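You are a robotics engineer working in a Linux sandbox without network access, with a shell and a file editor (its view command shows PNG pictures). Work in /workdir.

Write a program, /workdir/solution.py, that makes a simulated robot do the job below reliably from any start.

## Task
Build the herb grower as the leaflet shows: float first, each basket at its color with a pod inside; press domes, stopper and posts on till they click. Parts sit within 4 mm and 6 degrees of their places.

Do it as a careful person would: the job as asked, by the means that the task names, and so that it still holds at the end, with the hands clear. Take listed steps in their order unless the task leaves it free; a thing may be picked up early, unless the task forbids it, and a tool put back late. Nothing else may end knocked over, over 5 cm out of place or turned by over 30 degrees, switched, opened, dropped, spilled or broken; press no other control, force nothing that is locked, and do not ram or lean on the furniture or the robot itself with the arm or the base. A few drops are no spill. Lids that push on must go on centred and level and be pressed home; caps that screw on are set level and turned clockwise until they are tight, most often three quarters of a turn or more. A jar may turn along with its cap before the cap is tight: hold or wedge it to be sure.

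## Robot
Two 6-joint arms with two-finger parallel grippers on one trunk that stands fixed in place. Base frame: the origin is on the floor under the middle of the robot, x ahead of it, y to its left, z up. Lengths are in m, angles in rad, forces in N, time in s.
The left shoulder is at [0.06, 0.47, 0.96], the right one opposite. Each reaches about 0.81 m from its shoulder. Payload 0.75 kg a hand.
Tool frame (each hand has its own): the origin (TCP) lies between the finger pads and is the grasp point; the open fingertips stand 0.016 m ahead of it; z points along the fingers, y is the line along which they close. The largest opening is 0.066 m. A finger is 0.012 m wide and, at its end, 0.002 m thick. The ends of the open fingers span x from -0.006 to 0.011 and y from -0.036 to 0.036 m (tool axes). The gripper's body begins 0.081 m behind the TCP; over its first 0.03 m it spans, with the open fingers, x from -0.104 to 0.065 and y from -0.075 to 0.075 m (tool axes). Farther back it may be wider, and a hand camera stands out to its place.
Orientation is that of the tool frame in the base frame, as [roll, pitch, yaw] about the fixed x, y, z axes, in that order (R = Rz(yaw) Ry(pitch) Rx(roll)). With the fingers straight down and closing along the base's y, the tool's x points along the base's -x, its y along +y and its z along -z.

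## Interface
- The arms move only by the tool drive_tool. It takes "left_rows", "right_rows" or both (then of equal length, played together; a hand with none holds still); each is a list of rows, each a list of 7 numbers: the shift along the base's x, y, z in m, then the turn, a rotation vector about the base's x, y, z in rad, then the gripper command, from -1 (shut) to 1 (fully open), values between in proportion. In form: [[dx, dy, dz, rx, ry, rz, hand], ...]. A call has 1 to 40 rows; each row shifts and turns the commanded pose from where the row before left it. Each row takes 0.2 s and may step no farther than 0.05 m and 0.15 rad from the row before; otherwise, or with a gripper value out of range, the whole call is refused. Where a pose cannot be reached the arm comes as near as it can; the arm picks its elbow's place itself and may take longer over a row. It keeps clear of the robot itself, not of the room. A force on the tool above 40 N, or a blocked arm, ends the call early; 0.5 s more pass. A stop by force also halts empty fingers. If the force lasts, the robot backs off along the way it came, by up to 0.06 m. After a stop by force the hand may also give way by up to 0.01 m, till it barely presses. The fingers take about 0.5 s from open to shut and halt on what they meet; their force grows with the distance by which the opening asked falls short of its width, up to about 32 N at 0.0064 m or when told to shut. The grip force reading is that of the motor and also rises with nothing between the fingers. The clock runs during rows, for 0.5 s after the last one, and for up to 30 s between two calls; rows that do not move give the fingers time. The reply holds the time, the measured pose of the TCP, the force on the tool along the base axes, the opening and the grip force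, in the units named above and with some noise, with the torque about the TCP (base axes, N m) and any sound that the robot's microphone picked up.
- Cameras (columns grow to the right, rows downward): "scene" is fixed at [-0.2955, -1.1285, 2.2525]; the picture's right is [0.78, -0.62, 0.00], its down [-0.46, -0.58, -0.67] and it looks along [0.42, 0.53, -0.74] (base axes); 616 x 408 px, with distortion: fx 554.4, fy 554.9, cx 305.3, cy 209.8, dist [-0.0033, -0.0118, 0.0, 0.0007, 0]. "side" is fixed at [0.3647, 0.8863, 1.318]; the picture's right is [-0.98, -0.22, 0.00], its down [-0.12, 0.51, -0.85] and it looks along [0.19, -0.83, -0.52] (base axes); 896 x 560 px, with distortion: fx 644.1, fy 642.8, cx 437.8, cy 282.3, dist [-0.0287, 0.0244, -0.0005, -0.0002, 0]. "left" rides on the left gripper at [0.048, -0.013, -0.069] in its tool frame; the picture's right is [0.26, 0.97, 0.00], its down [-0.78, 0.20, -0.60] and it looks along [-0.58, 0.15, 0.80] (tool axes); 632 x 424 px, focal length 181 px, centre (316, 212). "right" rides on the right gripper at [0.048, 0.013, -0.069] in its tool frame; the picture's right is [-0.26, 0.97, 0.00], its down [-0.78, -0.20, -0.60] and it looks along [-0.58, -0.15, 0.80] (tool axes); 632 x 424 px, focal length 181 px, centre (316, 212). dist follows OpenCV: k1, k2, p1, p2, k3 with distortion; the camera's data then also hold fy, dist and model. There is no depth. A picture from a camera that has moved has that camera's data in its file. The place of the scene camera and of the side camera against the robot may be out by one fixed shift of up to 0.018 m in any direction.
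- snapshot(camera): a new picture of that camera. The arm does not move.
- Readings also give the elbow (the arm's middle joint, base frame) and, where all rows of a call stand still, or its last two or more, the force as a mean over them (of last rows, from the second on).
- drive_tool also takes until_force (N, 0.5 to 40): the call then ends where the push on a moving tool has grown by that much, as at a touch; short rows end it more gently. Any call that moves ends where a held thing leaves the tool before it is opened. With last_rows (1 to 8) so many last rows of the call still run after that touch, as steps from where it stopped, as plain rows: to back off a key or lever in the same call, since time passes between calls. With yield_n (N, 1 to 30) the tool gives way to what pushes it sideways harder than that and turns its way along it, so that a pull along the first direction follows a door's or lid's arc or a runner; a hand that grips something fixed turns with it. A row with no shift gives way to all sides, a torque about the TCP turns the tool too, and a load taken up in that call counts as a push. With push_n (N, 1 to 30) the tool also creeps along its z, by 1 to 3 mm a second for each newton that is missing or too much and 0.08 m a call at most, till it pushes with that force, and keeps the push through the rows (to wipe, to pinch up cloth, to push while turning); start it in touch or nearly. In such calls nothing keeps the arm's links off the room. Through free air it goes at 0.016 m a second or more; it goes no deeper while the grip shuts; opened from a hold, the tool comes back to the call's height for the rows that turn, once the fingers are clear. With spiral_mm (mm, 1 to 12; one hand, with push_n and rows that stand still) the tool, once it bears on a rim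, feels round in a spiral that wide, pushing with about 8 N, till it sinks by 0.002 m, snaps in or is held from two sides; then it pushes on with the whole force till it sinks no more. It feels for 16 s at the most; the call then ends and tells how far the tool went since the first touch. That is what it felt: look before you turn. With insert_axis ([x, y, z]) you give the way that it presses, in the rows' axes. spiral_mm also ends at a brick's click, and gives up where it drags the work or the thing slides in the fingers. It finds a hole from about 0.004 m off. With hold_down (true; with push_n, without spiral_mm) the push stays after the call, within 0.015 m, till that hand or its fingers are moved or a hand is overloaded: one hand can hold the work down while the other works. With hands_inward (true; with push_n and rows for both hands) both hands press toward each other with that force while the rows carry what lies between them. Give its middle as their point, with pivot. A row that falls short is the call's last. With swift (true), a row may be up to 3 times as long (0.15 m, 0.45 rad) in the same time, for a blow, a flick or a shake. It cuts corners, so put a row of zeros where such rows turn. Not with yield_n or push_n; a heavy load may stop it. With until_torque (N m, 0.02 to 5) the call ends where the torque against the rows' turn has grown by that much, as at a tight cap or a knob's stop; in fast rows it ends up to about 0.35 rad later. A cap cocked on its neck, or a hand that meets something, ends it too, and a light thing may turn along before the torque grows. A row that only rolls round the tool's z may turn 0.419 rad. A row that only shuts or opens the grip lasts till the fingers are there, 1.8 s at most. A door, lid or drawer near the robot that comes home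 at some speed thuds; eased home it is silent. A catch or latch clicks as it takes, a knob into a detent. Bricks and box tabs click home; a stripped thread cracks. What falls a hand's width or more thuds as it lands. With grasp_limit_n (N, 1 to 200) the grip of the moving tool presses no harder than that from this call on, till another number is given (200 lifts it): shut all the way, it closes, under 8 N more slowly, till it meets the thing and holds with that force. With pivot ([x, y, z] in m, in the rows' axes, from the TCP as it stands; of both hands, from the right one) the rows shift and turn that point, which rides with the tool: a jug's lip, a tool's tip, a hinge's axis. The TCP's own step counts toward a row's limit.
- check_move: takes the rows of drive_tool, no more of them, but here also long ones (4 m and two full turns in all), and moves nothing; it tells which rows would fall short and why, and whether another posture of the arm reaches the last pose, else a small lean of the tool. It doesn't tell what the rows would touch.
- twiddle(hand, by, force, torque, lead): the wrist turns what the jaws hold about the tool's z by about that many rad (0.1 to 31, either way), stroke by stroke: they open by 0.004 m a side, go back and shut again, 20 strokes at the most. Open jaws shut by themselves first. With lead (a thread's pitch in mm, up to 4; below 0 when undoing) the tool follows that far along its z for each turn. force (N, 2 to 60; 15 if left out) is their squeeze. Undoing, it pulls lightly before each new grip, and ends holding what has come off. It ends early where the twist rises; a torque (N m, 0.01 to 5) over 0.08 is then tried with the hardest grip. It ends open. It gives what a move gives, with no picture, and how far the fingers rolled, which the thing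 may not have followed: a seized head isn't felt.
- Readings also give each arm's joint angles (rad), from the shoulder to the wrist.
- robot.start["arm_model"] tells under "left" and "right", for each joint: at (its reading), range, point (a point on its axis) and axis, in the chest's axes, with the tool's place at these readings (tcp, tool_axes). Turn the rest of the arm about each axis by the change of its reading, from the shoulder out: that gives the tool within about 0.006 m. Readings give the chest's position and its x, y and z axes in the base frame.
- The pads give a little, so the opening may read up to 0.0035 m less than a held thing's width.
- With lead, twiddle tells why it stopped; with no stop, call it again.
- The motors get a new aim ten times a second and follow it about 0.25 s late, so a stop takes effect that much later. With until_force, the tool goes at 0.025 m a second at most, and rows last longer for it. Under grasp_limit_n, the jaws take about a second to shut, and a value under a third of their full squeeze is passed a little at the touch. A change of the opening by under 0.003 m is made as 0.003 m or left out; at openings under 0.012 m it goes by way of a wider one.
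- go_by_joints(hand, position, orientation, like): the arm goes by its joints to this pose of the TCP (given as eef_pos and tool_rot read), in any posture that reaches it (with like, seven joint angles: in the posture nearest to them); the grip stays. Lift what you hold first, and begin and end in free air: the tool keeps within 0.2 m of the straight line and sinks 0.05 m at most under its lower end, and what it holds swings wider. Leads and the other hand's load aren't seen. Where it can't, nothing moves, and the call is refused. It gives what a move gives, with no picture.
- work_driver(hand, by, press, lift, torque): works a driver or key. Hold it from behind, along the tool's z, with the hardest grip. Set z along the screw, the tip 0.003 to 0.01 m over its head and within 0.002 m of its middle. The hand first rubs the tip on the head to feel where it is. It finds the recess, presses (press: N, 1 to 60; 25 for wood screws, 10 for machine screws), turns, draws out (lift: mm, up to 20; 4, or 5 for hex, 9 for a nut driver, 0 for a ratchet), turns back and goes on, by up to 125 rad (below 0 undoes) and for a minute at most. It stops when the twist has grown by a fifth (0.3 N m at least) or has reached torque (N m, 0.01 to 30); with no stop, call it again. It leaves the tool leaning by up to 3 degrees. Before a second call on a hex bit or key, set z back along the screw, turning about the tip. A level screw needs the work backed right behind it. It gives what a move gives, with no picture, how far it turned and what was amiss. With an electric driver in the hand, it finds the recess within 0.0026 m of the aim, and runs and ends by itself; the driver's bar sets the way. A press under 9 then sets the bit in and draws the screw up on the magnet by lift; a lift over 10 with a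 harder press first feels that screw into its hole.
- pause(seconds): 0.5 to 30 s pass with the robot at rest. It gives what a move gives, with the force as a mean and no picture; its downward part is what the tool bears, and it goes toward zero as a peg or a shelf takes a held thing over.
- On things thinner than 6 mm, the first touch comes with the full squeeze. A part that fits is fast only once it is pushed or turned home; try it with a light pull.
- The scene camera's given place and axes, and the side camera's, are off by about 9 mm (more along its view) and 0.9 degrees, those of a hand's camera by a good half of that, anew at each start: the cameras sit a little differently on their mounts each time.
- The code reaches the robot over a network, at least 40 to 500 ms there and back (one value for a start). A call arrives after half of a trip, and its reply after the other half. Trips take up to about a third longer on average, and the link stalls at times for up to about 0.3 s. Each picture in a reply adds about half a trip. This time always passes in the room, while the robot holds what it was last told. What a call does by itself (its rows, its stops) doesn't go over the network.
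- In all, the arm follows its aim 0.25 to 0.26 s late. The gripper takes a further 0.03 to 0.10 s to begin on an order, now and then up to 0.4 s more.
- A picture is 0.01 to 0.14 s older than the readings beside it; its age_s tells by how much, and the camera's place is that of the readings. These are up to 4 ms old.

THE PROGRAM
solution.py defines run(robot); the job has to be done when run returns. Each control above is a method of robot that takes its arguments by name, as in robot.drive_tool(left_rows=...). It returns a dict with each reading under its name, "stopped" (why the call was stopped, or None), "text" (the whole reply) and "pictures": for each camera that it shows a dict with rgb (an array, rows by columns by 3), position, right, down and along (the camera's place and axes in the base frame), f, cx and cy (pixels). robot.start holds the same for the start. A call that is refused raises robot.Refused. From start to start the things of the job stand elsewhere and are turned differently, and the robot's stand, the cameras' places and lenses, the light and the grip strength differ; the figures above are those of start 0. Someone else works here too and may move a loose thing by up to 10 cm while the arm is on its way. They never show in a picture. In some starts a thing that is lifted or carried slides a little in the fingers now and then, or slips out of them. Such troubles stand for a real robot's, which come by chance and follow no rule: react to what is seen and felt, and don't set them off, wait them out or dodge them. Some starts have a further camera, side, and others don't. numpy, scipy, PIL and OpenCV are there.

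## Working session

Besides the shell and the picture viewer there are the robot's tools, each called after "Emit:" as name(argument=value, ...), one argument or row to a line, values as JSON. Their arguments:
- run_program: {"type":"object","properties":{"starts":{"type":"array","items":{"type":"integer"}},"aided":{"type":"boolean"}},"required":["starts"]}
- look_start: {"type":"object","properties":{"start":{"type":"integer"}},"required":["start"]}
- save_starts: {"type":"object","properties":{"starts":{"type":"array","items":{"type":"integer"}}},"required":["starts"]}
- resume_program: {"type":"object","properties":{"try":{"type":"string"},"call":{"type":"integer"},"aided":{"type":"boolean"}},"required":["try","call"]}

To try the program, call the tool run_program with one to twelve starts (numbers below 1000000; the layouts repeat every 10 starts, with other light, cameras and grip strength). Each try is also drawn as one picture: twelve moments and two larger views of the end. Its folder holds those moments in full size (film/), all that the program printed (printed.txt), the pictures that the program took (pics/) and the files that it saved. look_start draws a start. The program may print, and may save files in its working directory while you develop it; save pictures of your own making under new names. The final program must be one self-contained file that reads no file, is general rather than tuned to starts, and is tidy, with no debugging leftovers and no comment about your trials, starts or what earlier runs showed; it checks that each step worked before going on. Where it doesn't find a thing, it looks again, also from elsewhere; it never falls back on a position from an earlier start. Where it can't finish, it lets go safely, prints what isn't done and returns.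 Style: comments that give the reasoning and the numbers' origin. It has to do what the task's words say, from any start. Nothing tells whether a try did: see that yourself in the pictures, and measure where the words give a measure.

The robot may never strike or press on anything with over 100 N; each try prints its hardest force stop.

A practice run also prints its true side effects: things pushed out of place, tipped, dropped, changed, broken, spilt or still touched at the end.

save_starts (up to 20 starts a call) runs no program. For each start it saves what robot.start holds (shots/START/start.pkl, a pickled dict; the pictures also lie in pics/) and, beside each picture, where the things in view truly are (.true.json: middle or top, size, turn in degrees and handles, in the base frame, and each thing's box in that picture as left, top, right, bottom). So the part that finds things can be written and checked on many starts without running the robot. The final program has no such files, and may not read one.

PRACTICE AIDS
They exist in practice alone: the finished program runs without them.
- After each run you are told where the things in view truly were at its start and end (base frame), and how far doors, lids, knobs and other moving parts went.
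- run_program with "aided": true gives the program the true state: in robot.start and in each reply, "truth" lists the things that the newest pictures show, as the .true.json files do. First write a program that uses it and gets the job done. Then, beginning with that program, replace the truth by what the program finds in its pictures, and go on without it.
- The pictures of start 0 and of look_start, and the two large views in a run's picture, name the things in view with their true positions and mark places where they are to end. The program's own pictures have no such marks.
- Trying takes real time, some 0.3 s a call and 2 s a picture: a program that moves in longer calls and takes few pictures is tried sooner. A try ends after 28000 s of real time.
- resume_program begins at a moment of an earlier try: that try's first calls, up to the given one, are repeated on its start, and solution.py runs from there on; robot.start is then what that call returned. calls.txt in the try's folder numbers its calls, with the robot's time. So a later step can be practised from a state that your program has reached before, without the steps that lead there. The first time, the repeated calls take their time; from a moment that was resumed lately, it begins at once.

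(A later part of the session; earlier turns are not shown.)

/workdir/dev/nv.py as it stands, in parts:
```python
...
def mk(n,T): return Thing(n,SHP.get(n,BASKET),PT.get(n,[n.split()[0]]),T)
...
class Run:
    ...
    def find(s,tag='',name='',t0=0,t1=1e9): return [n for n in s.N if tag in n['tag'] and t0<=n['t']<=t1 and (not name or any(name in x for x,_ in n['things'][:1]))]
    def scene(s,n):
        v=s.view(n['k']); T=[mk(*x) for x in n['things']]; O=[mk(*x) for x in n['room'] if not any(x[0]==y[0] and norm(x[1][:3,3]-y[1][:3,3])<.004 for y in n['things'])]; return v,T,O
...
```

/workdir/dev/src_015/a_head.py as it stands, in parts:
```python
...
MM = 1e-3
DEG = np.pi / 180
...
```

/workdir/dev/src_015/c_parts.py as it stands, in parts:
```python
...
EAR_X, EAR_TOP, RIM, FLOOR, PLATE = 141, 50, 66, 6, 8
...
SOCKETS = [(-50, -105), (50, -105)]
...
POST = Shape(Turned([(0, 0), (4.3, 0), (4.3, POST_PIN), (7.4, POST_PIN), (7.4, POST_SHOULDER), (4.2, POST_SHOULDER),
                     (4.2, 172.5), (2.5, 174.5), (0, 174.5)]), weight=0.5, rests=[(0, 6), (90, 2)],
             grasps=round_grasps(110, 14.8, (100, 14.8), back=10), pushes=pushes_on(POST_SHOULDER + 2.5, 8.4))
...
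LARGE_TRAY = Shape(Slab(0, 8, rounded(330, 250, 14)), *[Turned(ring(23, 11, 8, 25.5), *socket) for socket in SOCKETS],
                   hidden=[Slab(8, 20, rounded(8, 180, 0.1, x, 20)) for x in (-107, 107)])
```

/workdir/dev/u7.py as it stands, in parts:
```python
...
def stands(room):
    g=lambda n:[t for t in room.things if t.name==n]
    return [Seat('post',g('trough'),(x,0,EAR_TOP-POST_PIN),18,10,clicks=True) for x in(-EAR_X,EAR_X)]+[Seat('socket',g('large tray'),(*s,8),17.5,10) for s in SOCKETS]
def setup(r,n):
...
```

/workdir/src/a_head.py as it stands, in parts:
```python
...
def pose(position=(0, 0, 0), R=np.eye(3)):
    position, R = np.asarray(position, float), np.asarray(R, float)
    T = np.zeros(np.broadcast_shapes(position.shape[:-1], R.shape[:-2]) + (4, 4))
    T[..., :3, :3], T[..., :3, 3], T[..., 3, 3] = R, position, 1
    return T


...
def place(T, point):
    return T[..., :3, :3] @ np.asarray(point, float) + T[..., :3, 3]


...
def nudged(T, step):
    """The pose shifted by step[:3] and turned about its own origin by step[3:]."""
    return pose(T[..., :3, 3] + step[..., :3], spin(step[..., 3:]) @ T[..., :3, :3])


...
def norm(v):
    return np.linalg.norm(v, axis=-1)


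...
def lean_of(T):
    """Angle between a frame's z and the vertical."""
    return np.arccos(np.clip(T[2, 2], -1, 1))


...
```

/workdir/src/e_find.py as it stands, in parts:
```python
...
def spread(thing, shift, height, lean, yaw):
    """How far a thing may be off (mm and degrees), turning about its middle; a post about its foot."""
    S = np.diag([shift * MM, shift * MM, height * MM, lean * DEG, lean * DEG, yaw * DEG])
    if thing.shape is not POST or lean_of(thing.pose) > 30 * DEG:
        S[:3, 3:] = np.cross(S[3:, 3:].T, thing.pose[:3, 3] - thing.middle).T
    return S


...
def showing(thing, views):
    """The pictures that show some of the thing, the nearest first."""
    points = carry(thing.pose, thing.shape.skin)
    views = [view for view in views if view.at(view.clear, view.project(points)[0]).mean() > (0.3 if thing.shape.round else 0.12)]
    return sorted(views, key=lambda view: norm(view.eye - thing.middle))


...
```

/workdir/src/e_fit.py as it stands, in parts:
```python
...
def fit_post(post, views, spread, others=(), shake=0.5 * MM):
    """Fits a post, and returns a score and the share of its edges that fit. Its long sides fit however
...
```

```bash
cd /workdir && awk '$1>=330 && $1<=600' runs/016_start209/out.txt | grep -v '\] inspect\|\] measure\|confirm large' | cut -c1-140 | head -75
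```

```text
331 seated? post [-0.5  1.3 -1.5] 0.0 [0. 0.]
331 find post False 1.64 0.7 [526.6 271.1 747.6] [ 0.6 -0.4 57.3]
331 pick post left 0.8
344 confirm post 0.62 0.3 [-2.1  0.1  0.2] [-0.1 -0.8 -0.2]
344   [45] hover
349 down [ 1.3  0.1  1.7 -4.8 -4.8 -0.4] tilt 0.39
351 down [-2.1  0.6 -3.   4.6  7.4  1.2] tilt 0.39
353 down [ 0.1 -0.5 -0.6  1.5  0.   1.3] tilt 0.39
355 shut post 13.7 14.8 33.0 [ 0.1 -0.5 -0.8 -0.2  0.8  1.9]
357 in hand post 1 1.91 0.82 0.85 [ 0.  -0.9  0.1] w 13.7
357   [46] held
357 picked post askew False False -1.1 0.82
357 MODE 2 1
357 place post left True 0.8
369   [47] backdrop
373 in hand post 2 2.04 0.83 0.52 [ 0.  -0.6  0. ] w 13.7
373   [48] held
373 confirm deck 0.7 1 [-0.1  0.8  0.1] [ 0.   0.  -0.1]
373 confirm trough 0.8 1 [-0.3  0.2 -0. ] [ 0.  -0.  -0.5]
373   [48] line up
377 above (0, 0) [ 0.5 -0.1 23.   0.3  2.8  3.7] tilt 0.69
378 lower 12.0 12.87 [ 0.   0.3 12.9  3.1 -1.3 -3.6] [1.2, -0.4, 5.8]
380 lower 4.5 6.97 [ 0.3  0.2  7.  -0.5 -1.6 -2.7] [3.7, -6.1, 8.6]
381 lower -3.0 4.45 [ 1.4 -1.3  4.5 -9.4 -8.   3.6] [4.7, -5.1, 13.1]
381 SKIP bear
381 short 4.45 [ 1.4 -1.3  4.5 -9.4 -8.   3.6]
392 confirm deck 0.77 1 [-0.4 -0.3  1.2] [ 0.  -0.   0.2]
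392 find post False 1.98 0.77 [360.   39.3 775.7] [ 0.9 -0.9 57.3]
392 seated? post [0.5 1.7 3.1] 1.22 [-0.1  0.3]
398 confirm post 0.71 0.3 [ 0.2 -0.6 -0.1] [0.3 0.2 0.3]
398   [51] hover
405 down [ 1.4  0.3 -2.1  3.  -4.4 -1.2] tilt 3.42
407 down [ 1.1  0.3  0.4  3.5 -1.7 -0.7] tilt 3.42
408 shut post 7.4 8.4 33.0 [ 1.2  0.4  0.3  3.6 -1.7 -0.8]
411 press 6 [-0.8  1.4  0.1 -4.  -2.8 -1.3] [10.1, -12.3, 8.1] 7.4
412    ! 180 heard: snap
412 press 11 [-0.6  0.6 -3.   5.2  1.2 -1.4] [-6.0, 7.2, 13.1] 7.4
414 pushed post [-0.8  1.1 -0.1  6.9  4.7  3.6]
419 ===== post
427 find post False 1.31 0.62 [627.4 271.4 748.1] [ 0.   0.  57.3]
427 find post True 1.48 0.68 [696.7 352.  754.9] [-57.3   0.3  -1.3]
427 improvise post [96.  2.  2.  9. 30.  6. 31. 66.] -6.3
427 improvise post [ 68.   5.   0.  10.  40.   2. -73.  36.] -inf
427 TROUBLE no hand can get at the post
444 find post False 1.24 0.69 [627.8 271.  745.2] [ 0.5 -0.2 57.3]
444 find post True 1.43 0.75 [698.3 349.  746. ] [-57.3  -0.2   0.1]
444 improvise post [167.   5.   1.  10.  30.   0.  30.  66.] -3.9
444 improvise post [129.   1.   1.  12.  81.   3.  76.  48.] -inf
444 TROUBLE no hand can get at the post
459 find post False 1.04 0.34 [527.9 270.4 747. ] [ 1.2 -4.5 57.1]
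459 find post True 1.1 0.63 [698.1 347.7 742.4] [-57.3   0.5   0.7]
478 find post False 1.43 0.68 [627.7 271.2 745.4] [ 0.1 -0.  57.3]
494 find post False 1.25 0.61 [628.2 271.4 745.9] [ 0.3  0.1 57.3]
494 find post True 1.59 0.65 [564.8 349.5 754. ] [57.3  0.3 -0. ]
494 improvise post [167.   5.   2.   9.   4.   4.   4.  66.] -3.8
494 improvise post [160.   3.  -1.  12.  74.  26. -71.  24.] -inf
494 TROUBLE no hand can get at the post
512 find post False 1.09 0.53 [628.3 271.3 746. ] [ 1.8 -5.9 57. ]
512 find post True 1.37 0.84 [526.8 348.2 744.3] [57.3  0.1 -0. ]
512 improvise post [13.  6.  1.  9. 33.  5. 33. 63.] -4.3
512 improvise post [124.   4.   0.  16.  39.  10.   3.  54.] -inf
512 TROUBLE no hand can get at the post
526 find post False 1.26 0.69 [628.  270.7 745.8] [ 0.1  0.2 57.3]
526 find post True 1.36 0.66 [673.6 346.3 758.2] [-57.2   0.4  -3.1]
526 improvise post [ 78.   0.   2.   9. -13.   0. -13.  66.] -1.3
526 pick post left 10
540 confirm post hidden
540   [67] hover
546 down [ 3.   0.4 -0.1 -1.5 -7.1  4.7] tilt 0.0
548 down [-1.1  0.8 -0.4  2.6  2.   2.3] tilt 0.0
550 shut post 38.2 0 32.9 [-0.8  1.6 -0.9  1.6 -1.7  2. ]
554 TROUBLE the fingers did not close well on the post
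562 find post False 1.87 0.72 [628.5 270.7 745.5] [-2.1  2.7 57.2]
562 pick post left 1.76
572 confirm post 0.35 0.3 [1.1 0.3 0.2] [-0.2  0.3 -0.6]
```

```bash
cd /workdir/dev; cat u7.py | head -30; cat > w8.py <<'E'
# standing-post scores where a post is / is not
from nv import *
import glob
rows=[]
for d in sorted(glob.glob('/workdir/runs/01[56]_start*'))[int(sys.argv[1])::2]:
    r=Run(d); I=[n for n in r.N if n['tag']=='inspect' and n['things'][0][0]=='post']; Hh=r.find('held','post')
    if not I or not Hh: continue
    S=dict((n,T) for n,T in r.find('stock')[0]['room']); socks=[place(S['large tray'],np.array([*s,PLATE])*MM) for s in SOCKETS]
    first=min(range(2),key=lambda k:norm(socks[k]-r.find('hover','post')[0]['things'][0][1][:3,3]))
    t2=[int(l.split()[0]) for l in open(d+'/out.txt') if '===== post' in l]
    groups={}
    for n in I: groups.setdefault(n['t'],[]).append(n)
    G=[g for t,g in groups.items() if len(g)==2]
    g1=[g for g in G if g[0]['t']<Hh[0]['t']][:1]; g2=[g for g in G if len(t2)>1 and g[0]['t']>t2[1]][:1]
    for g,cases in((g1,[(first,1),(1-first,1)]),(g2,[(1-first,1),(first,0)])):
        if not g: continue
        V=[r.scene(n)[0] for n in g[0]]; O=[mk(*x) for x in g[0][0]['room']]; tray=[t for t in O if t.shape is LARGE_TRAY][0]
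        for k,there in cases:
            foot=place(tray.pose,np.array([*SOCKETS[k],PLATE])*MM); others=[t for t in O if not(t.shape is POST and norm(t.pose[:2,3]-foot[:2])<.02) and not(t.shape is POST and lean_of(t.pose)>.5)]
            res=[]
            for x,y in itertools.product(np.arange(-7.5,8,1.5)*DEG,repeat=2):
                if np.hypot(x,y)<8*DEG:
                    t=mk('post',nudged(pose(foot),np.array([0,0,0,x,y,0]))); res.append((*fit_post(t,showing(t,V)[:5],spread(t,1.5,1.5,1,1),others),lean_of(t.pose)/DEG))
            print(d[-3:],there,np.round(max(res),2).tolist(),len(showing(t,V)),flush=True)
E
(OMP_NUM_THREADS=1 python w8.py 0 > /tmp/w0.txt 2>&1 &) ; OMP_NUM_THREADS=1 timeout 560 python w8.py 1 > /tmp/w1.txt 2>&1; sleep 10; cat /tmp/w0.txt /tmp/w1.txt | sort -k2,2 -k3,3 | awk '{printf "%s%s",$0,(NR%4?" | ":"\n")}'
```

```text
from nv import *
ims=[];L=[]
def stands(room):
    g=lambda n:[t for t in room.things if t.name==n]
    return [Seat('post',g('trough'),(x,0,EAR_TOP-POST_PIN),18,10,clicks=True) for x in(-EAR_X,EAR_X)]+[Seat('socket',g('large tray'),(*s,8),17.5,10) for s in SOCKETS]
def setup(r,n):
    room=Room(); room.things=[mk(*x) for x in n['room']]; room.table=n['table']; room.stands=stands(room); room.work=[t for t in room.things if t.name=='trough']
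    post=min([t for t in room.things if t.name=='post'],key=lambda t:norm(t.middle-place(n['things'][0][1],POST.middle)))
    return room,post,Eyes(room,list(r.arms.values()))
if __name__=='__main__':
  for d,ts in(('015_start92',(2219,2234,2332)),('015_start90',(2285,2299,2383,2398,2411))):
    r=Run(d)
    for t in ts:
        ns=r.find('inspect','post',t-1,t+1); V=[r.view(n['k']) for n in ns]; room,post,eyes=setup(r,ns[0])
        reach={2:.02,3:.13}.get(len(V)); spot=post.middle[:2]; area=(spot-reach-POST.radius,spot+reach+POST.radius) if reach else WORK_PLACE
        t0=time.time(); ok=eyes.find_post(post,V,*area); print(d,t,len(V),ok,round(time.time()-t0,1))
        if ok:
            v=showing(post,V)[0]; ims.append(draw(v,[post],room.things,box=15)); L.append(f'{d[-2:]} {t}')
  tiles(ims,4,400,L)
t90 0 [0.64, 0.25, 7.05] 2 | 114 0 [0.78, 0.46, 3.28] 1 | t89 0 [0.8, 0.36, 7.04] 2 | 134 0 [0.85, 0.5, 4.91] 1
210 0 [0.87, 0.36, 4.95] 2 | 124 0 [0.89, 0.49, 3.25] 1 | 201 0 [0.89, 0.43, 7.47] 2 | 203 0 [0.95, 0.52, 6.11] 2
204 0 [1.0, 0.46, 4.03] 2 | 200 0 [1.01, 0.4, 5.92] 2 | t95 0 [1.06, 0.42, 4.85] 2 | 206 0 [1.1, 0.36, 3.46] 1
t93 0 [1.11, 0.43, 7.16] 1 | 205 0 [1.12, 0.65, 7.42] 2 | 209 0 [1.13, 0.43, 8.3] 1 | 212 0 [1.24, 0.4, 7.08] 2
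t87 0 [1.24, 0.5, 4.29] 1 | t91 0 [1.26, 0.49, 3.58] 2 | t88 0 [1.27, 0.39, 1.29] 1 | t86 0 [1.37, 0.43, 7.52] 1
t92 0 [1.44, 0.5, 6.03] 2 | 202 0 [1.56, 0.59, 6.91] 1 | 208 0 [1.58, 0.62, 1.95] 1 | t89 1 [1.31, 0.6, 3.96] 2
209 1 [1.35, 0.62, 0.32] 2 | 209 1 [1.37, 0.69, 0.05] 2 | t91 1 [1.41, 0.75, 0.23] 2 | t89 1 [1.51, 0.69, 1.36] 1
t90 1 [1.51, 0.72, 0.92] 2 | t95 1 [1.51, 0.59, 1.94] 2 | 208 1 [1.53, 0.84, 0.81] 2 | t89 1 [1.56, 0.69, 0.25] 2
t86 1 [1.61, 0.74, 0.62] 2 | t90 1 [1.61, 0.78, 0.23] 2 | 202 1 [1.62, 0.82, 0.16] 2 | 206 1 [1.65, 0.81, 0.27] 2
t91 1 [1.65, 0.78, 0.31] 2 | 209 1 [1.66, 0.73, 0.67] 2 | t93 1 [1.66, 0.82, 0.54] 2 | 204 1 [1.69, 0.8, 0.4] 2
205 1 [1.7, 0.81, 0.81] 2 | t92 1 [1.71, 0.78, 0.03] 2 | t91 1 [1.72, 0.83, 0.51] 2 | 124 1 [1.73, 0.79, 0.28] 2
124 1 [1.73, 0.82, 0.24] 2 | 205 1 [1.73, 0.87, 0.52] 2 | 203 1 [1.74, 0.85, 0.22] 2 | t86 1 [1.74, 0.72, 7.43] 2
t86 1 [1.74, 0.8, 1.52] 2 | 206 1 [1.75, 0.83, 0.4] 2 | t87 1 [1.77, 0.86, 0.09] 2 | 204 1 [1.78, 0.83, 0.77] 2
212 1 [1.78, 0.82, 0.01] 2 | 201 1 [1.79, 0.84, 0.96] 2 | t90 1 [1.79, 0.78, 0.43] 2 | 114 1 [1.8, 0.8, 0.29] 2
114 1 [1.8, 0.88, 0.23] 2 | 114 1 [1.81, 0.88, 0.35] 2 | 210 1 [1.84, 0.85, 0.19] 2 | 212 1 [1.84, 0.84, 0.25] 2
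210 1 [1.85, 0.84, 0.5] 2 | t95 1 [1.87, 0.82, 0.45] 2 | 208 1 [1.88, 0.8, 1.66] 2 | t88 1 [1.9, 0.87, 0.18] 2
124 1 [1.91, 0.84, 0.52] 2 | 203 1 [1.91, 0.76, 1.14] 2 | 212 1 [1.91, 0.85, 0.3] 2 | 205 1 [1.93, 0.87, 0.38] 2
t95 1 [1.93, 0.85, 0.42] 2 | t87 1 [1.95, 0.84, 0.2] 2 | 203 1 [1.96, 0.87, 0.19] 2 | t87 1 [1.96, 0.9, 0.15] 2
t93 1 [1.96, 0.85, 0.42] 2 | 134 1 [1.98, 0.86, 0.49] 2 | 201 1 [1.99, 0.85, 0.64] 2 | 208 1 [1.99, 0.89, 0.24] 2
210 1 [1.99, 0.88, 0.64] 2 | 134 1 [2.01, 0.85, 0.48] 2 | t92 1 [2.01, 0.83, 0.24] 2 | t92 1 [2.01, 0.86, 0.15] 2
206 1 [2.04, 0.87, 0.07] 2 | 202 1 [2.12, 0.9, 0.13] 2 | 204 1 [2.12, 0.89, 0.16] 2 | t93 1 [2.12, 0.88, 0.57] 2
134 1 [2.15, 0.9, 0.41] 2 | 200 1 [2.16, 0.91, 0.48] 2 | 202 1 [2.16, 0.9, 0.19] 2 | 200 1 [2.17, 0.9, 0.31] 2
t88 1 [2.21, 0.88, 0.14] 2 | 201 1 [2.23, 0.87, 0.45] 2 | t88 1 [2.26, 0.9, 0.29] 2 | 200 1 [2.28, 0.89, 0.23] 2
```

```bash
cd /workdir && wc -l src/*.py && cat build.sh && cat src/h_eyes.py | head -420
```

```text
   109 src/a_head.py
   253 src/b_arm.py
    52 src/c_parts.py
   202 src/c_shape.py
   131 src/c_view.py
   157 src/d_calib.py
    25 src/dev_log.py
   257 src/e_find.py
    51 src/e_fit.py
   124 src/f_room.py
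   233 src/g_plan.py
   274 src/h_eyes.py
   388 src/i_hands.py
   261 src/j_job.py
  2517 total
#!/bin/bash
# build.sh [extra exp files] : concatenates src/*.py into solution.py; FINAL=1 strips the dev parts
cd /workdir; : > solution.py
for n in a_head b_arm c_shape c_parts c_view d_calib e_fit e_find f_room g_plan h_eyes i_hands j_job; do cat src/$n.py >> solution.py; done
if [ -n "$FINAL" ]; then sed -i '/#dev$/d' solution.py; else cat src/dev_log.py >> solution.py; for n in "$@"; do cat exp/$n.py >> solution.py; done; fi
python -m py_compile solution.py && wc -l solution.py


# ---------------------------------------------------------------- looking

# Tool poses that show the whole work place, 6 cm above the tallest part, and that turn the hand
# enough to calibrate the arm: x, y (m), heading and tilt (degrees).
SURVEY = {"left": [(.50, .45, 0, 10), (.53, .47, -60, 5), (.57, .48, -110, 15), (.48, .37, -160, -15), (.56, .37, 65, 15),
                   (.51, .40, -20, 30), (.52, .29, -80, 25), (.45, .18, -35, 25), (.44, .13, 35, 10), (.50, .25, -130, 10)],
          "right": [(.49, -.31, 0, 10), (.55, -.33, 75, 15), (.52, -.25, 130, 5), (.45, -.30, 170, -20), (.55, -.35, 20, 35),
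                    (.51, -.28, -50, 10), (.49, -.19, 40, 25), (.42, -.12, -15, 15), (.47, -.13, 105, 15), (.42, -.08, 55, 40)]}
SURVEY_HEIGHT = {"left": 1.0, "right": 0.98}
WORK_PLACE = (0.3, -0.6), (0.88, 0.76)
FOUND = 0.28                # a thing that is there scores about 0.5, a bare place at most 0.15
PADS = (TIP - 5 * UP) * MM  # where the fingertips bear on a thing, in the tool frame


def usual(thing):
    """The least share of its edges that a thing usually shows in a close picture. A dome's are faint,
    and a post mirrors its surroundings."""
    return 0.5 if thing.shape in (DOME, POST) else 0.62


def levelled(thing):
    """The thing's pose without a lean that is too slight to be real."""
    if lean_of(thing.pose) > min(6 * DEG, 6 * MM / (thing.shape.height if thing.shape.round else thing.shape.radius)):
        return thing.pose
    R = turn(2, heading_of(thing.pose))
    return pose(thing.middle - R @ thing.shape.middle, R)


class Eyes:
    """Keeps the room's picture of the things true."""

    def __init__(self, room, arms):
        self.room, self.arms, self.surveys = room, arms, 0

    def park(self, arm):
        home = pose([0.28, 0.56 * arm.side, 1.08], tool_axes(0.3 * arm.side, 0))
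        if norm(arm.tcp - home[:3, 3]) > 0.05:
            self.room.travel(arm, home)

    def use(self, arm):
        """Only one arm is over the table at a time."""
        for other in self.arms:
            if other is not arm:
                self.park(other)

    def survey(self):
        """Pictures of the whole work place; each survey looks from other sides than the one before."""
        views, swivel = [], (0, 25, -25)[self.surveys % 3]
        self.surveys += 1
        for arm in self.arms:
            self.use(arm)
            for x, y, heading, tilt in SURVEY[arm.name]:
                T = pose([x, y, SURVEY_HEIGHT[arm.name]], tool_axes((heading + swivel) * DEG, tilt * DEG))
                if arm.slack(arm.ik(T)) > 0 and self.room.clearance(arm, arm.ik(T), arm.opening, loaded=True) > 0.02:
                    self.room.travel(arm, T)
                    views.append(arm.look())
        return views

    def locate(self, alike, poses, views):
        """Gives things of one kind the best of these poses, once fitted. Returns those that got none."""
        missing = list(alike)
        others = [thing for thing in self.room.things if thing not in alike]
        for score, edges, paint, trial in second_thoughts(alike[0], ranked(alike[0], poses, views, others), views, others):
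            taken = any(norm(trial.middle - thing.middle) < 0.02 for thing in alike if thing not in missing)
            clear = trial.shape.round or alike[0].pose is None or edges > usual(trial) - 0.04
            if missing and score > FOUND and clear and not taken:
                thing = missing.pop(0)
                say('locate', thing.name, edges, paint, 'lean', lean_of(trial.pose) / DEG, trial.middle * 1000, '' if thing.pose is None else (trial.middle - thing.middle) * 1000)  #dev
                self.put(thing, levelled(trial))
            elif missing and not taken: say('  weak', trial.name, edges, paint, trial.middle * 1000)  #dev
        return missing

    def put(self, thing, T):
        """The trough, and once it is on the deck, stand for all that is mounted."""
        if thing in self.room.work and thing is self.anchor:
            self.room.move_work(thing.pose, T)
        thing.pose = T
        if thing not in self.room.things:
            self.room.things.append(thing)

    @property
    def anchor(self):
        return next((thing for thing in self.room.work if thing.shape is DECK), self.room.work[0])

    def candidates(self, thing, views, low, high, places):
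        """Poses that a thing's paint suggests: on the table or a tray, or on the deck once that is on."""
        room = self.room
        poses = guesses(thing, views, room.table, low, high, places)
        if not thing.shape.round and thing.pose is not None:
            # Left at its seat, a long part may ride 16 mm high on the posts' pins or the float's stem.
            level = thing.middle[2] - thing.shape.middle[2] - thing.shape.rests[0][1]
            for raised in (0, 8 * MM, 16 * MM) if level > room.table + 0.02 else ():
                poses += guesses(thing, views, level + raised, low, high, 1)
            # A close look may not show which end is which, but no push turns a thing right round.
            return [T @ pose(R=turn(2, np.pi * (T[:3, 0] @ thing.pose[:3, 0] < 0))) for T in poses]
        if thing.shape.clear and room.work:
            thing = Thing(thing.name, thing.shape, thing.paints + ["grey"])
            poses += guesses(thing, views, room.table, low, high, places)
        if room.work and self.anchor.shape is DECK and thing.shape.round:
            def over_deck(T):
                return (np.abs(place(inverse(self.anchor.pose) @ T, thing.shape.middle)[:2]) < DECK.box[1, :2]).all()

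            poses = [T for T in poses if not over_deck(T)]
            if (np.abs(self.anchor.middle[:2] - np.add(low, high) / 2) < np.subtract(high, low) / 2 + 0.13).all():
                poses += filter(over_deck, guesses(thing, views, room.table + (RIM + 3) * MM, low, high, places))
        return poses

    def find_post(self, post, views, low, high):
        """Whether a post is in an area. One that stands has its foot in a socket or an ear and leans
        in their play, by up to 8 degrees; in an ear it stands 3 mm high till it has clicked."""
        others = [other for other in self.room.things if other is not post]
        stands = [seat for seat in self.room.stands if (low < seat.pose[:2, 3]).all() and (seat.pose[:2, 3] < high).all()
                  and not any(other.shape is POST and seat.holds(other) for other in others)]
        for tray in {seat.bases[0] for seat in stands if not seat.clicks}:
            self.confirm(tray, views, 2.5, 1.5)
        standing = [nudged(seat.pose, np.array([0, 0, 3 * MM * (seat.clicks and not post.clicked), x, y, 0])) for seat in stands
                    for x, y in itertools.product(np.arange(-7.5, 8, 1.5) * DEG, repeat=2) if np.hypot(x, y) < 8 * DEG]
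        for lying in (False, True):
            results = [(0, 0, post)]
            for trial in map(post.at, lying_posts(views, self.room, post, low, high) if lying else standing):
                loose = spread(trial, 4, 3, 2, 2) if lying else spread(trial, 1.5, 1.5, 1, 1)
                results.append((*fit_post(trial, showing(trial, views)[:5], loose, others), trial))
            score, edges, trial = max(results, key=lambda result: result[0])
            say('find post', lying, score, edges, trial.pose[:3, 3] * 1000, trial.pose[:3, 2] / DEG)  #dev
            # Where there is no post, these stay under 1.3 and 0.5, or one of them does.
            if score > 1.33 and edges > 0.57:
                post.pose = black_end_up(trial, views) if lying else trial.pose
                return True
        return False

    def search(self, thing, views, reach):
        """Whether pictures show a thing within a reach of where it was, or with no reach anywhere."""
        spot = thing.middle[:2]
        area = (spot - reach - thing.shape.radius, spot + reach + thing.shape.radius) if reach else WORK_PLACE
        if thing.shape is POST:
            return self.find_post(thing, views, *area)
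        return not self.locate([thing], [thing.pose] + self.candidates(thing, views, *area, 2), views)

    def looks(self, arm, thing, distance, count):
        self.use(arm)
        views = []
        for _ in range(count):
            views.append(self.room.look_at(arm, thing, distance + 0.5 * thing.shape.radius, views))
        return views

    def inspect(self, thing, arm):
        """Finds out from two sides how a thing lies. If it has gone, it is looked for in the 10 cm
        around, then everywhere."""
        thing.views, work = [], self.room.work
        if thing.shape is TROUGH:
            self.put(thing, shifted(thing.pose, (self.room.table - thing.pose[2, 3]) * UP))
        for reach, distance, count in ((0.02, 0.17, 2), (0.13, 0.27, 3), (None, 0, 0)):
            views = self.looks(arm, thing, distance, count) if reach else self.survey()
            if count == 2 and thing is not self.anchor and self.anchor.distance(thing.middle[None], 1)[0] < 0.04:
                self.follow_work(views)
            found = self.search(thing, views, reach)
            for view in views: note('inspect', view, [thing], self.room)  #dev
            if not found:
                continue
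            if count != 2:
                views = self.looks(arm, thing, 0.17, 2)
                if thing.shape is POST:
                    self.search(thing, views, 0.02)
                else:
                    self.confirm(thing, views, 3, 3, 3 * (lean_of(thing.pose) > 0))
            thing.views = views
            for other in self.room.things:
                if other is not thing and other.shape.round and other.shape is not POST and other not in work + [arm.held]:
                    if norm(other.middle - thing.middle) < 0.12:
                        self.confirm(other, views, 2.5, 2)
            return
        raise Trouble(f"the {thing.name} is nowhere to be seen")

    def measure(self, thing, arm):
        """Makes the pose of a part in its seat exact. If it is not there, it is left without views,
        to be searched for."""
        views = self.looks(arm, thing, 0.17, 2)
        self.follow_work(views)
        if thing.shape is POST:
            there = self.search(thing, views, 0.02)
        else:
            there = (self.confirm(thing, views, 1.5, 2.5, 1.5) or 0) > usual(thing)
        thing.views = views if there or thing.clicked else []
        for view in views: note('measure', view, [thing], self.room)  #dev

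    def confirm(self, thing, views, shift, height, lean=None):
        """How well a thing shows where it was, as the share of its edges: 0 if it is not there, None if
        the pictures show too little of that place. If it is there, its pose is made exact. Shift, height
        (mm) and lean (degrees) say how far off it may be; unless told otherwise, a level thing stays level."""
        trial, views = thing.at(thing.pose), showing(thing, views)
        others = [other for other in self.room.things if other is not thing]
        if sum(len(view.edges(thing, others)[0]) for view in views) < (20 if thing.shape.round else 35):
            say('confirm', thing.name, 'hidden')  #dev
            return None
        lean = 2 * (lean_of(thing.pose) > 1 * DEG) if lean is None else lean
        edges = fit(trial, views, spread(trial, shift, height, lean, 2 if thing.shape.round else 1), others)
        paint = likeness(trial, views, others) if thing.shape.round and not thing.shape.clear else 1
        say('confirm', thing.name, edges, paint, (trial.middle - thing.middle) * 1000, gap(thing.pose, trial.pose)[3:] / DEG)  #dev
        if edges < usual(thing) - 0.12 or paint < 0.15:
            return 0
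        self.put(thing, trial.pose)
        return edges

    def follow_work(self, views):
        """Keeps track of the trough and all that is on it. Past a long part so little of it shows
        that the fit could slide along the line of sight, so its height is then taken as known."""
        hidden = views[0].arm.held and not views[0].arm.held.shape.round
        if self.confirm(self.anchor, views, *((1.2, 0.3) if hidden else (2.5, 1.5))) == 0:
            self.anchor.views = []
            note('work gone', views[-1], [self.anchor], self.room)  #dev
            raise Trouble("the trough is not where it was")

    def in_hand(self, arm, view):
        """Measures how the held thing sits, and returns the share of its edges that fit. The pads fix
        it across; along them it may have slid or swung. One picture tells little of its distance or of
        a short thing's swing, so the way it was taken counts till it has clearly changed."""
        thing, R, pads = arm.held, view.tool[:3, :3], place(view.tool, PADS)
        others, results = [other for other in self.room.things if other is not thing], []
        down = -UP - R[:, 1] * (R[:, 1] @ -UP)
        step = min(10 * MM / thing.shape.radius, 11 * DEG)
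        swings = [k * step for k in sorted(range(-6, 7), key=abs) if abs(k) * step < 40 * DEG]
        slips = [(slide, turn(1, swing)) for slide in (0, 5 * MM, 10 * MM) for swing in swings]
        if thing.shape is DECK:                 # the pads have only its 8 mm edge, so it also tips endwise
            slips = [(0, turn(1, swing) @ turn(0, tip)) for swing in swings[:7] for tip in swings[:5]]
        loose = 1 if arm.took.grasp.width else 2.5
        swing = 2 * loose * min(1, thing.shape.radius / 0.05) ** 3
        for slide, slip in slips:
            trial = thing.at(shifted(view.tool @ pose(PADS, slip) @ pose(-PADS) @ arm.first_hold, slide * down))
            S = np.zeros((6, 7))
            S[:3, :3] = loose * R * [1 * MM, 0.5 * MM, 1 * MM]
            S[3:, 3:6] = R * np.array([loose, 3.5 if results else swing, loose]) * DEG
            S[:3, 3:6], S[:3, 6] = np.cross(S[3:, 3:6].T, trial.pose[:3, 3] - pads).T, down * (2.5 if results else 1) * MM
            edges, paint = fit(trial, [view], S, others, shake=0.15 * MM), likeness(trial, [view], others)
            # By chance a wrong pose finds up to 0.15 more of its edges than a fair one; a real slip shows far more.
            score = edges + 0.2 * paint * (not thing.shape.clear) - (0.18 if thing.shape.round else 0.06) * bool(results)
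            results.append((score, edges, paint, trial))
            if len(results) == 1 and edges > 0.82:
                break
        _, edges, paint, trial = best = max(results, key=lambda result: result[0])
        hold = inverse(view.tool) @ trial.pose
        say('in hand', thing.name, [r[3] for r in results].index(trial), edges, paint, 'first', results[0][1], results[0][2], (place(hold @ inverse(arm.first_hold), PADS) - PADS) * 1000, gap(arm.first_hold, hold)[3:] / DEG, 'w', arm.opening * 1000)  #dev
        if edges > (0.4 if best is results[0] else 0.6):
            arm.hold, thing.pose = hold, arm.tool @ hold
            if best is not results[0]:
                arm.first_hold = hold
        return edges

    def post_in_hand(self, arm, views):
        """Likewise for a post, which swings easily and looks much the same a little farther off. So
        it is always fitted afresh from all the ways it may have slipped since it was taken."""
        views, down, results = [view.from_tool() for view in views], -arm.first_hold[:3, 2], []
        for slide, swing in itertools.product(range(-4, 21, 4), range(-15, 16, 3)):
            trial = arm.held.at(shifted(pose(PADS, turn(1, swing * DEG)) @ pose(-PADS) @ arm.first_hold, slide * MM * down))
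            S = np.c_[np.diag([1 * MM, 0.5 * MM, 1 * MM, 1 * DEG, 2 * DEG, 1 * DEG]), np.r_[2.5 * MM * down, 0, 0, 0]]
            S[:3, 3:6] = np.cross(S[3:, 3:6].T, trial.pose[:3, 3] - PADS).T
            score, edges = fit_post(trial, views, S, shake=0.15 * MM)
            slid = (place(trial.pose @ inverse(arm.first_hold), PADS) - PADS) @ down / MM
            swung = gap(arm.first_hold, trial.pose)[4] / DEG
            results.append((score - 0.02 * min(abs(swung), 6) - 0.03 * np.clip(abs(slid) - 2, 0, 6), edges, trial.pose))
        score, edges, hold = max(results, key=lambda result: result[0])
        say('in hand post', len(views), score, edges, (place(hold @ inverse(arm.first_hold), PADS) - PADS) @ down / MM, gap(arm.first_hold, hold)[3:] / DEG, 'w', arm.opening * 1000)  #dev
        if edges > 0.4:
            arm.hold, arm.held.pose = hold, arm.tool @ hold
        return edges

    def label_colours(self, deck, views, colours):
        """The colours in the order of the deck's labels."""
        patch = np.array([(x, y, PLATE) for x in range(-20, 21, 4) for y in (-10, -8, 8, 10)])
        points = np.array([carry(deck.pose, (patch + [*label, 0]) * MM) for label in LABELS])
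        share = {colour: votes(showing(deck, views)[:6], [colour], points).mean(1) for colour in colours}
        say('labels', {c: np.round(s * 100) for c, s in share.items()})  #dev
        return max(itertools.permutations(colours), key=lambda order: sum(share[c][k] for k, c in enumerate(order)))
```

```bash
cd /workdir && cat src/j_job.py
```

```text
# ---------------------------------------------------------------- the job

COLOURS = ("green", "purple", "yellow", "red")
REACH = 0.737               # from the shoulder to fingertips on the table, tilted by 45 degrees


class Job:
    def __init__(self, robot):
        self.arms = [Arm(robot, "left"), Arm(robot, "right")]
        self.room = Room()
        self.eyes, self.planner = Eyes(self.room, self.arms), Planner(self.room, self.arms)
        self.hands = Hands(self.room, self.eyes)
        self.trough, self.deck = Thing("trough", TROUGH, ["white"]), Thing("deck", DECK, ["bamboo"])
        self.lamp, self.float = Thing("lamp bar", LAMP, ["white"]), Thing("float", FLOAT, ["cork", "orange"])
        self.stopper = Thing("stopper", STOPPER, ["blue"])
        self.baskets = [Thing(f"{colour} basket", BASKET, [colour]) for colour in COLOURS]
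        self.pods = [Thing("pod", POD, ["peat"]) for _ in COLOURS]
        self.domes = [Thing("dome", DOME, ["clear"]) for _ in COLOURS]
        self.posts = [Thing("post", POST) for _ in SOCKETS]
        self.trays = [Thing("small tray", SMALL_TRAY, ["grey", "clear"]), Thing("large tray", LARGE_TRAY, ["grey", "clear", "bamboo"])]
        self.leaflet = Thing("leaflet", LEAFLET, ["white"])
        self.sockets = [Seat("socket", self.trays[1:], (*socket, PLATE), 17.5, 10) for socket in SOCKETS]
        self.ears = [Seat("post", [self.trough], (x, 0, EAR_TOP - POST_PIN), POST_PIN, 10, clicks=True) for x in (-EAR_X, EAR_X)]
        self.room.stands = self.sockets + self.ears
        self.left_to_do, self.drags = ["everything"], 0

    def take_stock(self):
        """Calibrates the arms and finds all things, the large and plain ones first."""
        eyes, room, views = self.eyes, self.room, []
        for arm in self.arms:
            self.hands.rise(arm, max(1.04 - arm.tcp[2], 0.005))
        kinds = [[thing] for thing in (self.leaflet, self.trough, self.deck, self.lamp, *self.baskets, self.float, self.stopper)]
        kinds += [self.pods, self.trays[:1], self.domes, self.trays[1:], self.posts]
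        for _ in range(3):
            views += eyes.survey()
            firmness = calibrate(self.arms, views)
            for k, alike in enumerate(kinds):
                if k == 0 or alike and alike[0].shape is DOME:
                    for arm in self.arms:
                        arm.paints = paints_of([view for view in views if view.arm is arm], self.trays[0])
                kinds[k] = alike and eyes.locate(alike, self.places_for(alike, views), views)
            if not any(kinds):
                break
        else:
            raise Trouble("these are nowhere to be seen: " + ", ".join(thing.name for alike in kinds for thing in alike))
        recalibrate(self.arms, views, [thing for thing in room.things if thing is not self.leaflet], firmness)
        say('recalibrated', np.array([arm.errors for arm in self.arms]) * 1000)  #dev
        for thing in room.things:
            thing.pose = levelled(thing)
        room.table, room.work = np.mean([tray.pose[2, 3] for tray in self.trays]), [self.trough]
        # The lamp bar looks the same either way round; it is taken to lie as the deck beside it does.
        if self.lamp.pose[:3, 0] @ self.deck.pose[:3, 0] < 0:
            self.lamp.pose = self.lamp.pose @ pose(R=turn(2, np.pi))
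        order = eyes.label_colours(self.deck, views, COLOURS)
        self.baskets = [self.baskets[COLOURS.index(colour)] for colour in order]
        note('stock', views[-1], [], room)  #dev

    def places_for(self, alike, views):
        """The large tray is mostly covered and the posts have no colour, so what they are next to leads to them."""
        shape, tray = alike[0].shape, self.trays[1]
        if shape is LEAFLET:
            return leaflet_guesses(views, self.room.table)
        if shape is POST:
            return [] if tray.pose is None else [socket.pose for socket in self.sockets]
        if shape is LARGE_TRAY:
            return [] if self.deck.pose is None else [self.deck.pose @ pose([0, -0.062, -0.020])]
        return self.eyes.candidates(alike[0], views, *WORK_PLACE, len(alike) + 2)

    def stages(self):
        """The leaflet's steps: for each seat the parts that fit it."""
        trough, deck = [self.trough], [self.deck]
        return [[(Seat("float", trough, (*STEM_HOLE, FLOOR), 34, 7), [self.float])],
                [(Seat("deck", trough, (0, 0, RIM), 28, 4), deck)],
                [(Seat(basket.name, deck, (*hole, PLATE - FLANGE), FLANGE, 6), [basket])
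                 for basket, hole in zip(self.baskets, BASKET_HOLES)],
                [(Seat(f"pod in the {basket.name}", [basket], (0, 0, 3), 29, 7, slides=26), self.pods) for basket in self.baskets],
                [(Seat(f"dome on the {basket.name}", [basket], (0, 0, COLLAR), 12, 5, clicks=True), self.domes)
                 for basket in self.baskets],
                [(Seat("stopper", deck, (*FILL_HOLE, PLATE - PLUG), PLUG, 5.5, clicks=True), [self.stopper])],
                [(ear, self.posts) for ear in self.ears],
                [(Seat("lamp bar", self.posts, (0, 0, POST_SHOULDER), 16.5, 5.5), [self.lamp])]]

    def nearest_arm(self, thing):
        return min(self.arms, key=lambda arm: norm(arm.shoulder - thing.middle) + 0.3 * norm(arm.tcp - thing.middle))

    def place_trough(self):
        """Drags the trough nearer if the deck, a post or the lamp bar would hardly reach it."""
        pin = EAR_TOP - POST_PIN
        loads = [(self.deck, (0, 0, RIM)), (self.lamp, (0, 0, pin + POST_SHOULDER))]
        loads += [(post, (x, 0, pin)) for post, x in zip(self.posts, (-EAR_X, EAR_X))]
        while not self.trough.views:
            self.eyes.inspect(self.trough, self.nearest_arm(self.trough))
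            goal = self.planner.better_place(self.trough, [(thing, pose(np.array(point) * MM)) for thing, point in loads])
            if goal is not None and self.drags < 4:
                self.drags, self.trough.views = self.drags + 1, []
                self.hands.drag(self.trough, self.planner.wall_pinch(self.trough, goal), goal)

    def recover(self, thing):
        """After a mishap the part is looked at anew, and also for whether it has left the hand."""
        thing.views = []
        for arm in self.arms:
            if arm.held:
                arm.ease()
                if arm.opening < 2 * MM:
                    arm.held, thing.askew, thing.rested = None, False, False
                    thing.pose = thing.shape.resting(thing.middle * [1, 1, 0] + self.room.table * UP)
                    self.hands.rise(arm, 0.03)

    def fetch(self, basket):
        """Rolls a basket nearer that lies too far off to be gripped. The float, held by its stem, serves
        as a longer finger."""
        arm = min(self.arms, key=lambda arm: norm(arm.shoulder - basket.middle))
        for _ in range(16):
            holder = next((arm for arm in self.arms if arm.held), None)
            doubt = 0 if basket.views else 0.015
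            if norm((basket.middle - arm.shoulder)[:2]) + doubt < REACH or abs(basket.pose[2, 2]) > 0.5:
                return
            try:
                if not holder:
                    self.place_trough()
                if not basket.views:
                    self.eyes.inspect(basket, holder or arm)
                elif not holder and not self.float.views:
                    self.eyes.inspect(self.float, self.nearest_arm(self.float))
                else:
                    rolled, way = self.planner.rolling(basket, arm)
                    move = self.planner.next_move(self.float, way[0])
                    say('fetch', move.arm.name, bool(holder), move.last, move.cost)  #dev
                    if not holder:
                        self.hands.pick(self.float, move)
                    elif move.last:
                        self.hands.roll(basket, move, rolled, way)
                    else:
                        self.hands.set_down(holder, move.tool, holder.hold)
            except Trouble as trouble:
                say('TROUBLE', trouble)  #dev
                self.recover(self.float)

    def advance(self, thing, seat):
        """One step of the part's way to its seat."""
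        holder = next((arm for arm in self.arms if arm.held is thing), None)
        anchor = self.eyes.anchor
        if holder and not anchor.views and not thing.shape.round:
            self.hands.put_back(holder)         # a long part hides too much to search with it in hand
        elif not anchor.views and anchor is self.trough and not holder:
            self.place_trough()
        elif not anchor.views:
            self.eyes.inspect(anchor, holder or self.nearest_arm(anchor))
        elif holder:
            try:
                move = self.planner.next_move(thing, seat.release)
            except Trouble:
                self.hands.put_back(holder)
                raise
            say('place', thing.name, move.arm.name, move.last, move.cost)  #dev
            self.hands.insert(move, seat) if move.last else self.hands.set_down(holder, move.tool, holder.hold)
        elif not thing.views:
            self.eyes.inspect(thing, self.nearest_arm(thing))
        elif seat.holds(thing):
            self.room.work.append(thing)
        else:
            move = self.planner.pick(thing, seat.release)
            say('pick', thing.name, move.arm.name, move.cost)  #dev
            # A long part will hide its seat, so that is measured first.
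            unseen = [base for base in seat.bases if move.last and not thing.shape.round and not base.seen_by(move.arm)]
            if unseen:
                (self.eyes.inspect if unseen[0] is anchor else self.eyes.measure)(unseen[0], move.arm)
            elif not thing.seen_by(move.arm):
                self.eyes.inspect(thing, move.arm)
            else:
                self.hands.pick(thing, move)

    def secure(self, thing, seat):
        """Presses on a part till it clicks. One that sits well and has stood three hard presses is in."""
        if not self.eyes.anchor.views:
            self.eyes.inspect(self.eyes.anchor, self.nearest_arm(thing))
        move, clicks = self.planner.pushing(thing), [arm.clicks for arm in self.arms]
        if thing.shape is POST:
            self.eyes.measure(thing, move.arm)
            pressed = bool(thing.views) and seat.holds(thing) and self.hands.drive_in(thing, seat, self.planner.pushing(thing))
        else:
            pressed = self.hands.poke(thing, seat, move)
        thing.clicked, thing.presses = clicks != [arm.clicks for arm in self.arms], thing.presses + pressed
        if thing.clicked:
            thing.askew = False
        elif pressed and thing.presses >= 3 and not thing.askew:
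            print(f"The {seat.name} sits in its place, but no click was heard.")
        else:
            self.room.work.remove(thing)
            raise Trouble(f"the {thing.name} does not click")

    def mount(self, thing, seat):
        steps = iter(range(80))
        for patience in reversed(range(10)):
            try:
                while thing not in self.room.work:
                    if next(steps, None) is None:
                        raise Trouble(f"the {thing.name} does not get to its place")
                    self.advance(thing, seat)
                if seat.clicks and not thing.clicked:
                    self.secure(thing, seat)
                return
            except Trouble as trouble:
                say('TROUBLE', trouble)  #dev
                self.recover(thing)
                if not patience:
                    raise

    def centre_lamp(self):
        """The posts have over 4 mm of play at their tops. The deck sits within 1.5 mm of the trough's
        middle and is measured to 0.7 mm, so the bar has to be within 1.8 mm of the deck's."""
        for _ in range(4):
            off = (self.deck.middle - self.lamp.middle) * [1, 1, 0]
            say('lamp off', off * 1000)  #dev
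            if norm(off) < 1.8 * MM:
                return
            move = self.planner.next_move(self.lamp, self.lamp.pose)
            with contextlib.suppress(Trouble):
                self.hands.drag(self.lamp, move, shifted(self.lamp.pose, off))
            self.eyes.measure(self.lamp, move.arm)

    def build(self):
        self.take_stock()
        stages = self.stages()
        stages = [stages[k] for k in globals().get('ONLY', range(8))]  #dev
        self.left_to_do = [seat.name for stage in stages for seat, _ in stage]
        for basket in self.baskets:
            self.fetch(basket)
        for stage in stages:
            while stage:
                # Standing parts go first and near ones before far ones: that makes room round the others.
                seat, thing = min(((seat, thing) for seat, parts in stage for thing in parts if thing not in self.room.work),
                                  key=lambda pair: (lean_of(pair[1].pose) > 0.5) + norm(self.nearest_arm(pair[1]).shoulder - pair[1].middle))
                say('=====', seat.name)  #dev
                if thing.shape is LAMP and (self.posts[1].middle - self.posts[0].middle) @ self.trough.pose[:3, 0] < 0:
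                    self.posts.reverse()
                self.mount(thing, seat)
                stage[:] = [entry for entry in stage if entry[0] is not seat]
                self.left_to_do.remove(seat.name)
        self.centre_lamp()

    def clear_away(self):
        for arm in sorted(self.arms, key=lambda arm: not arm.held):
            try:
                if arm.held:
                    self.hands.put_away(arm)
                self.eyes.park(arm)
            except Trouble as trouble:
                print(f"The {arm.name} hand stays where it is: {trouble}.")


def run(robot):
    robot = Log(robot)  #dev
    job = Job(robot)
    try:
        job.build()
    except Trouble as trouble:
        print(f"Stopped because {trouble}. Not done: {', '.join(job.left_to_do)}.")
    job.clear_away()
```

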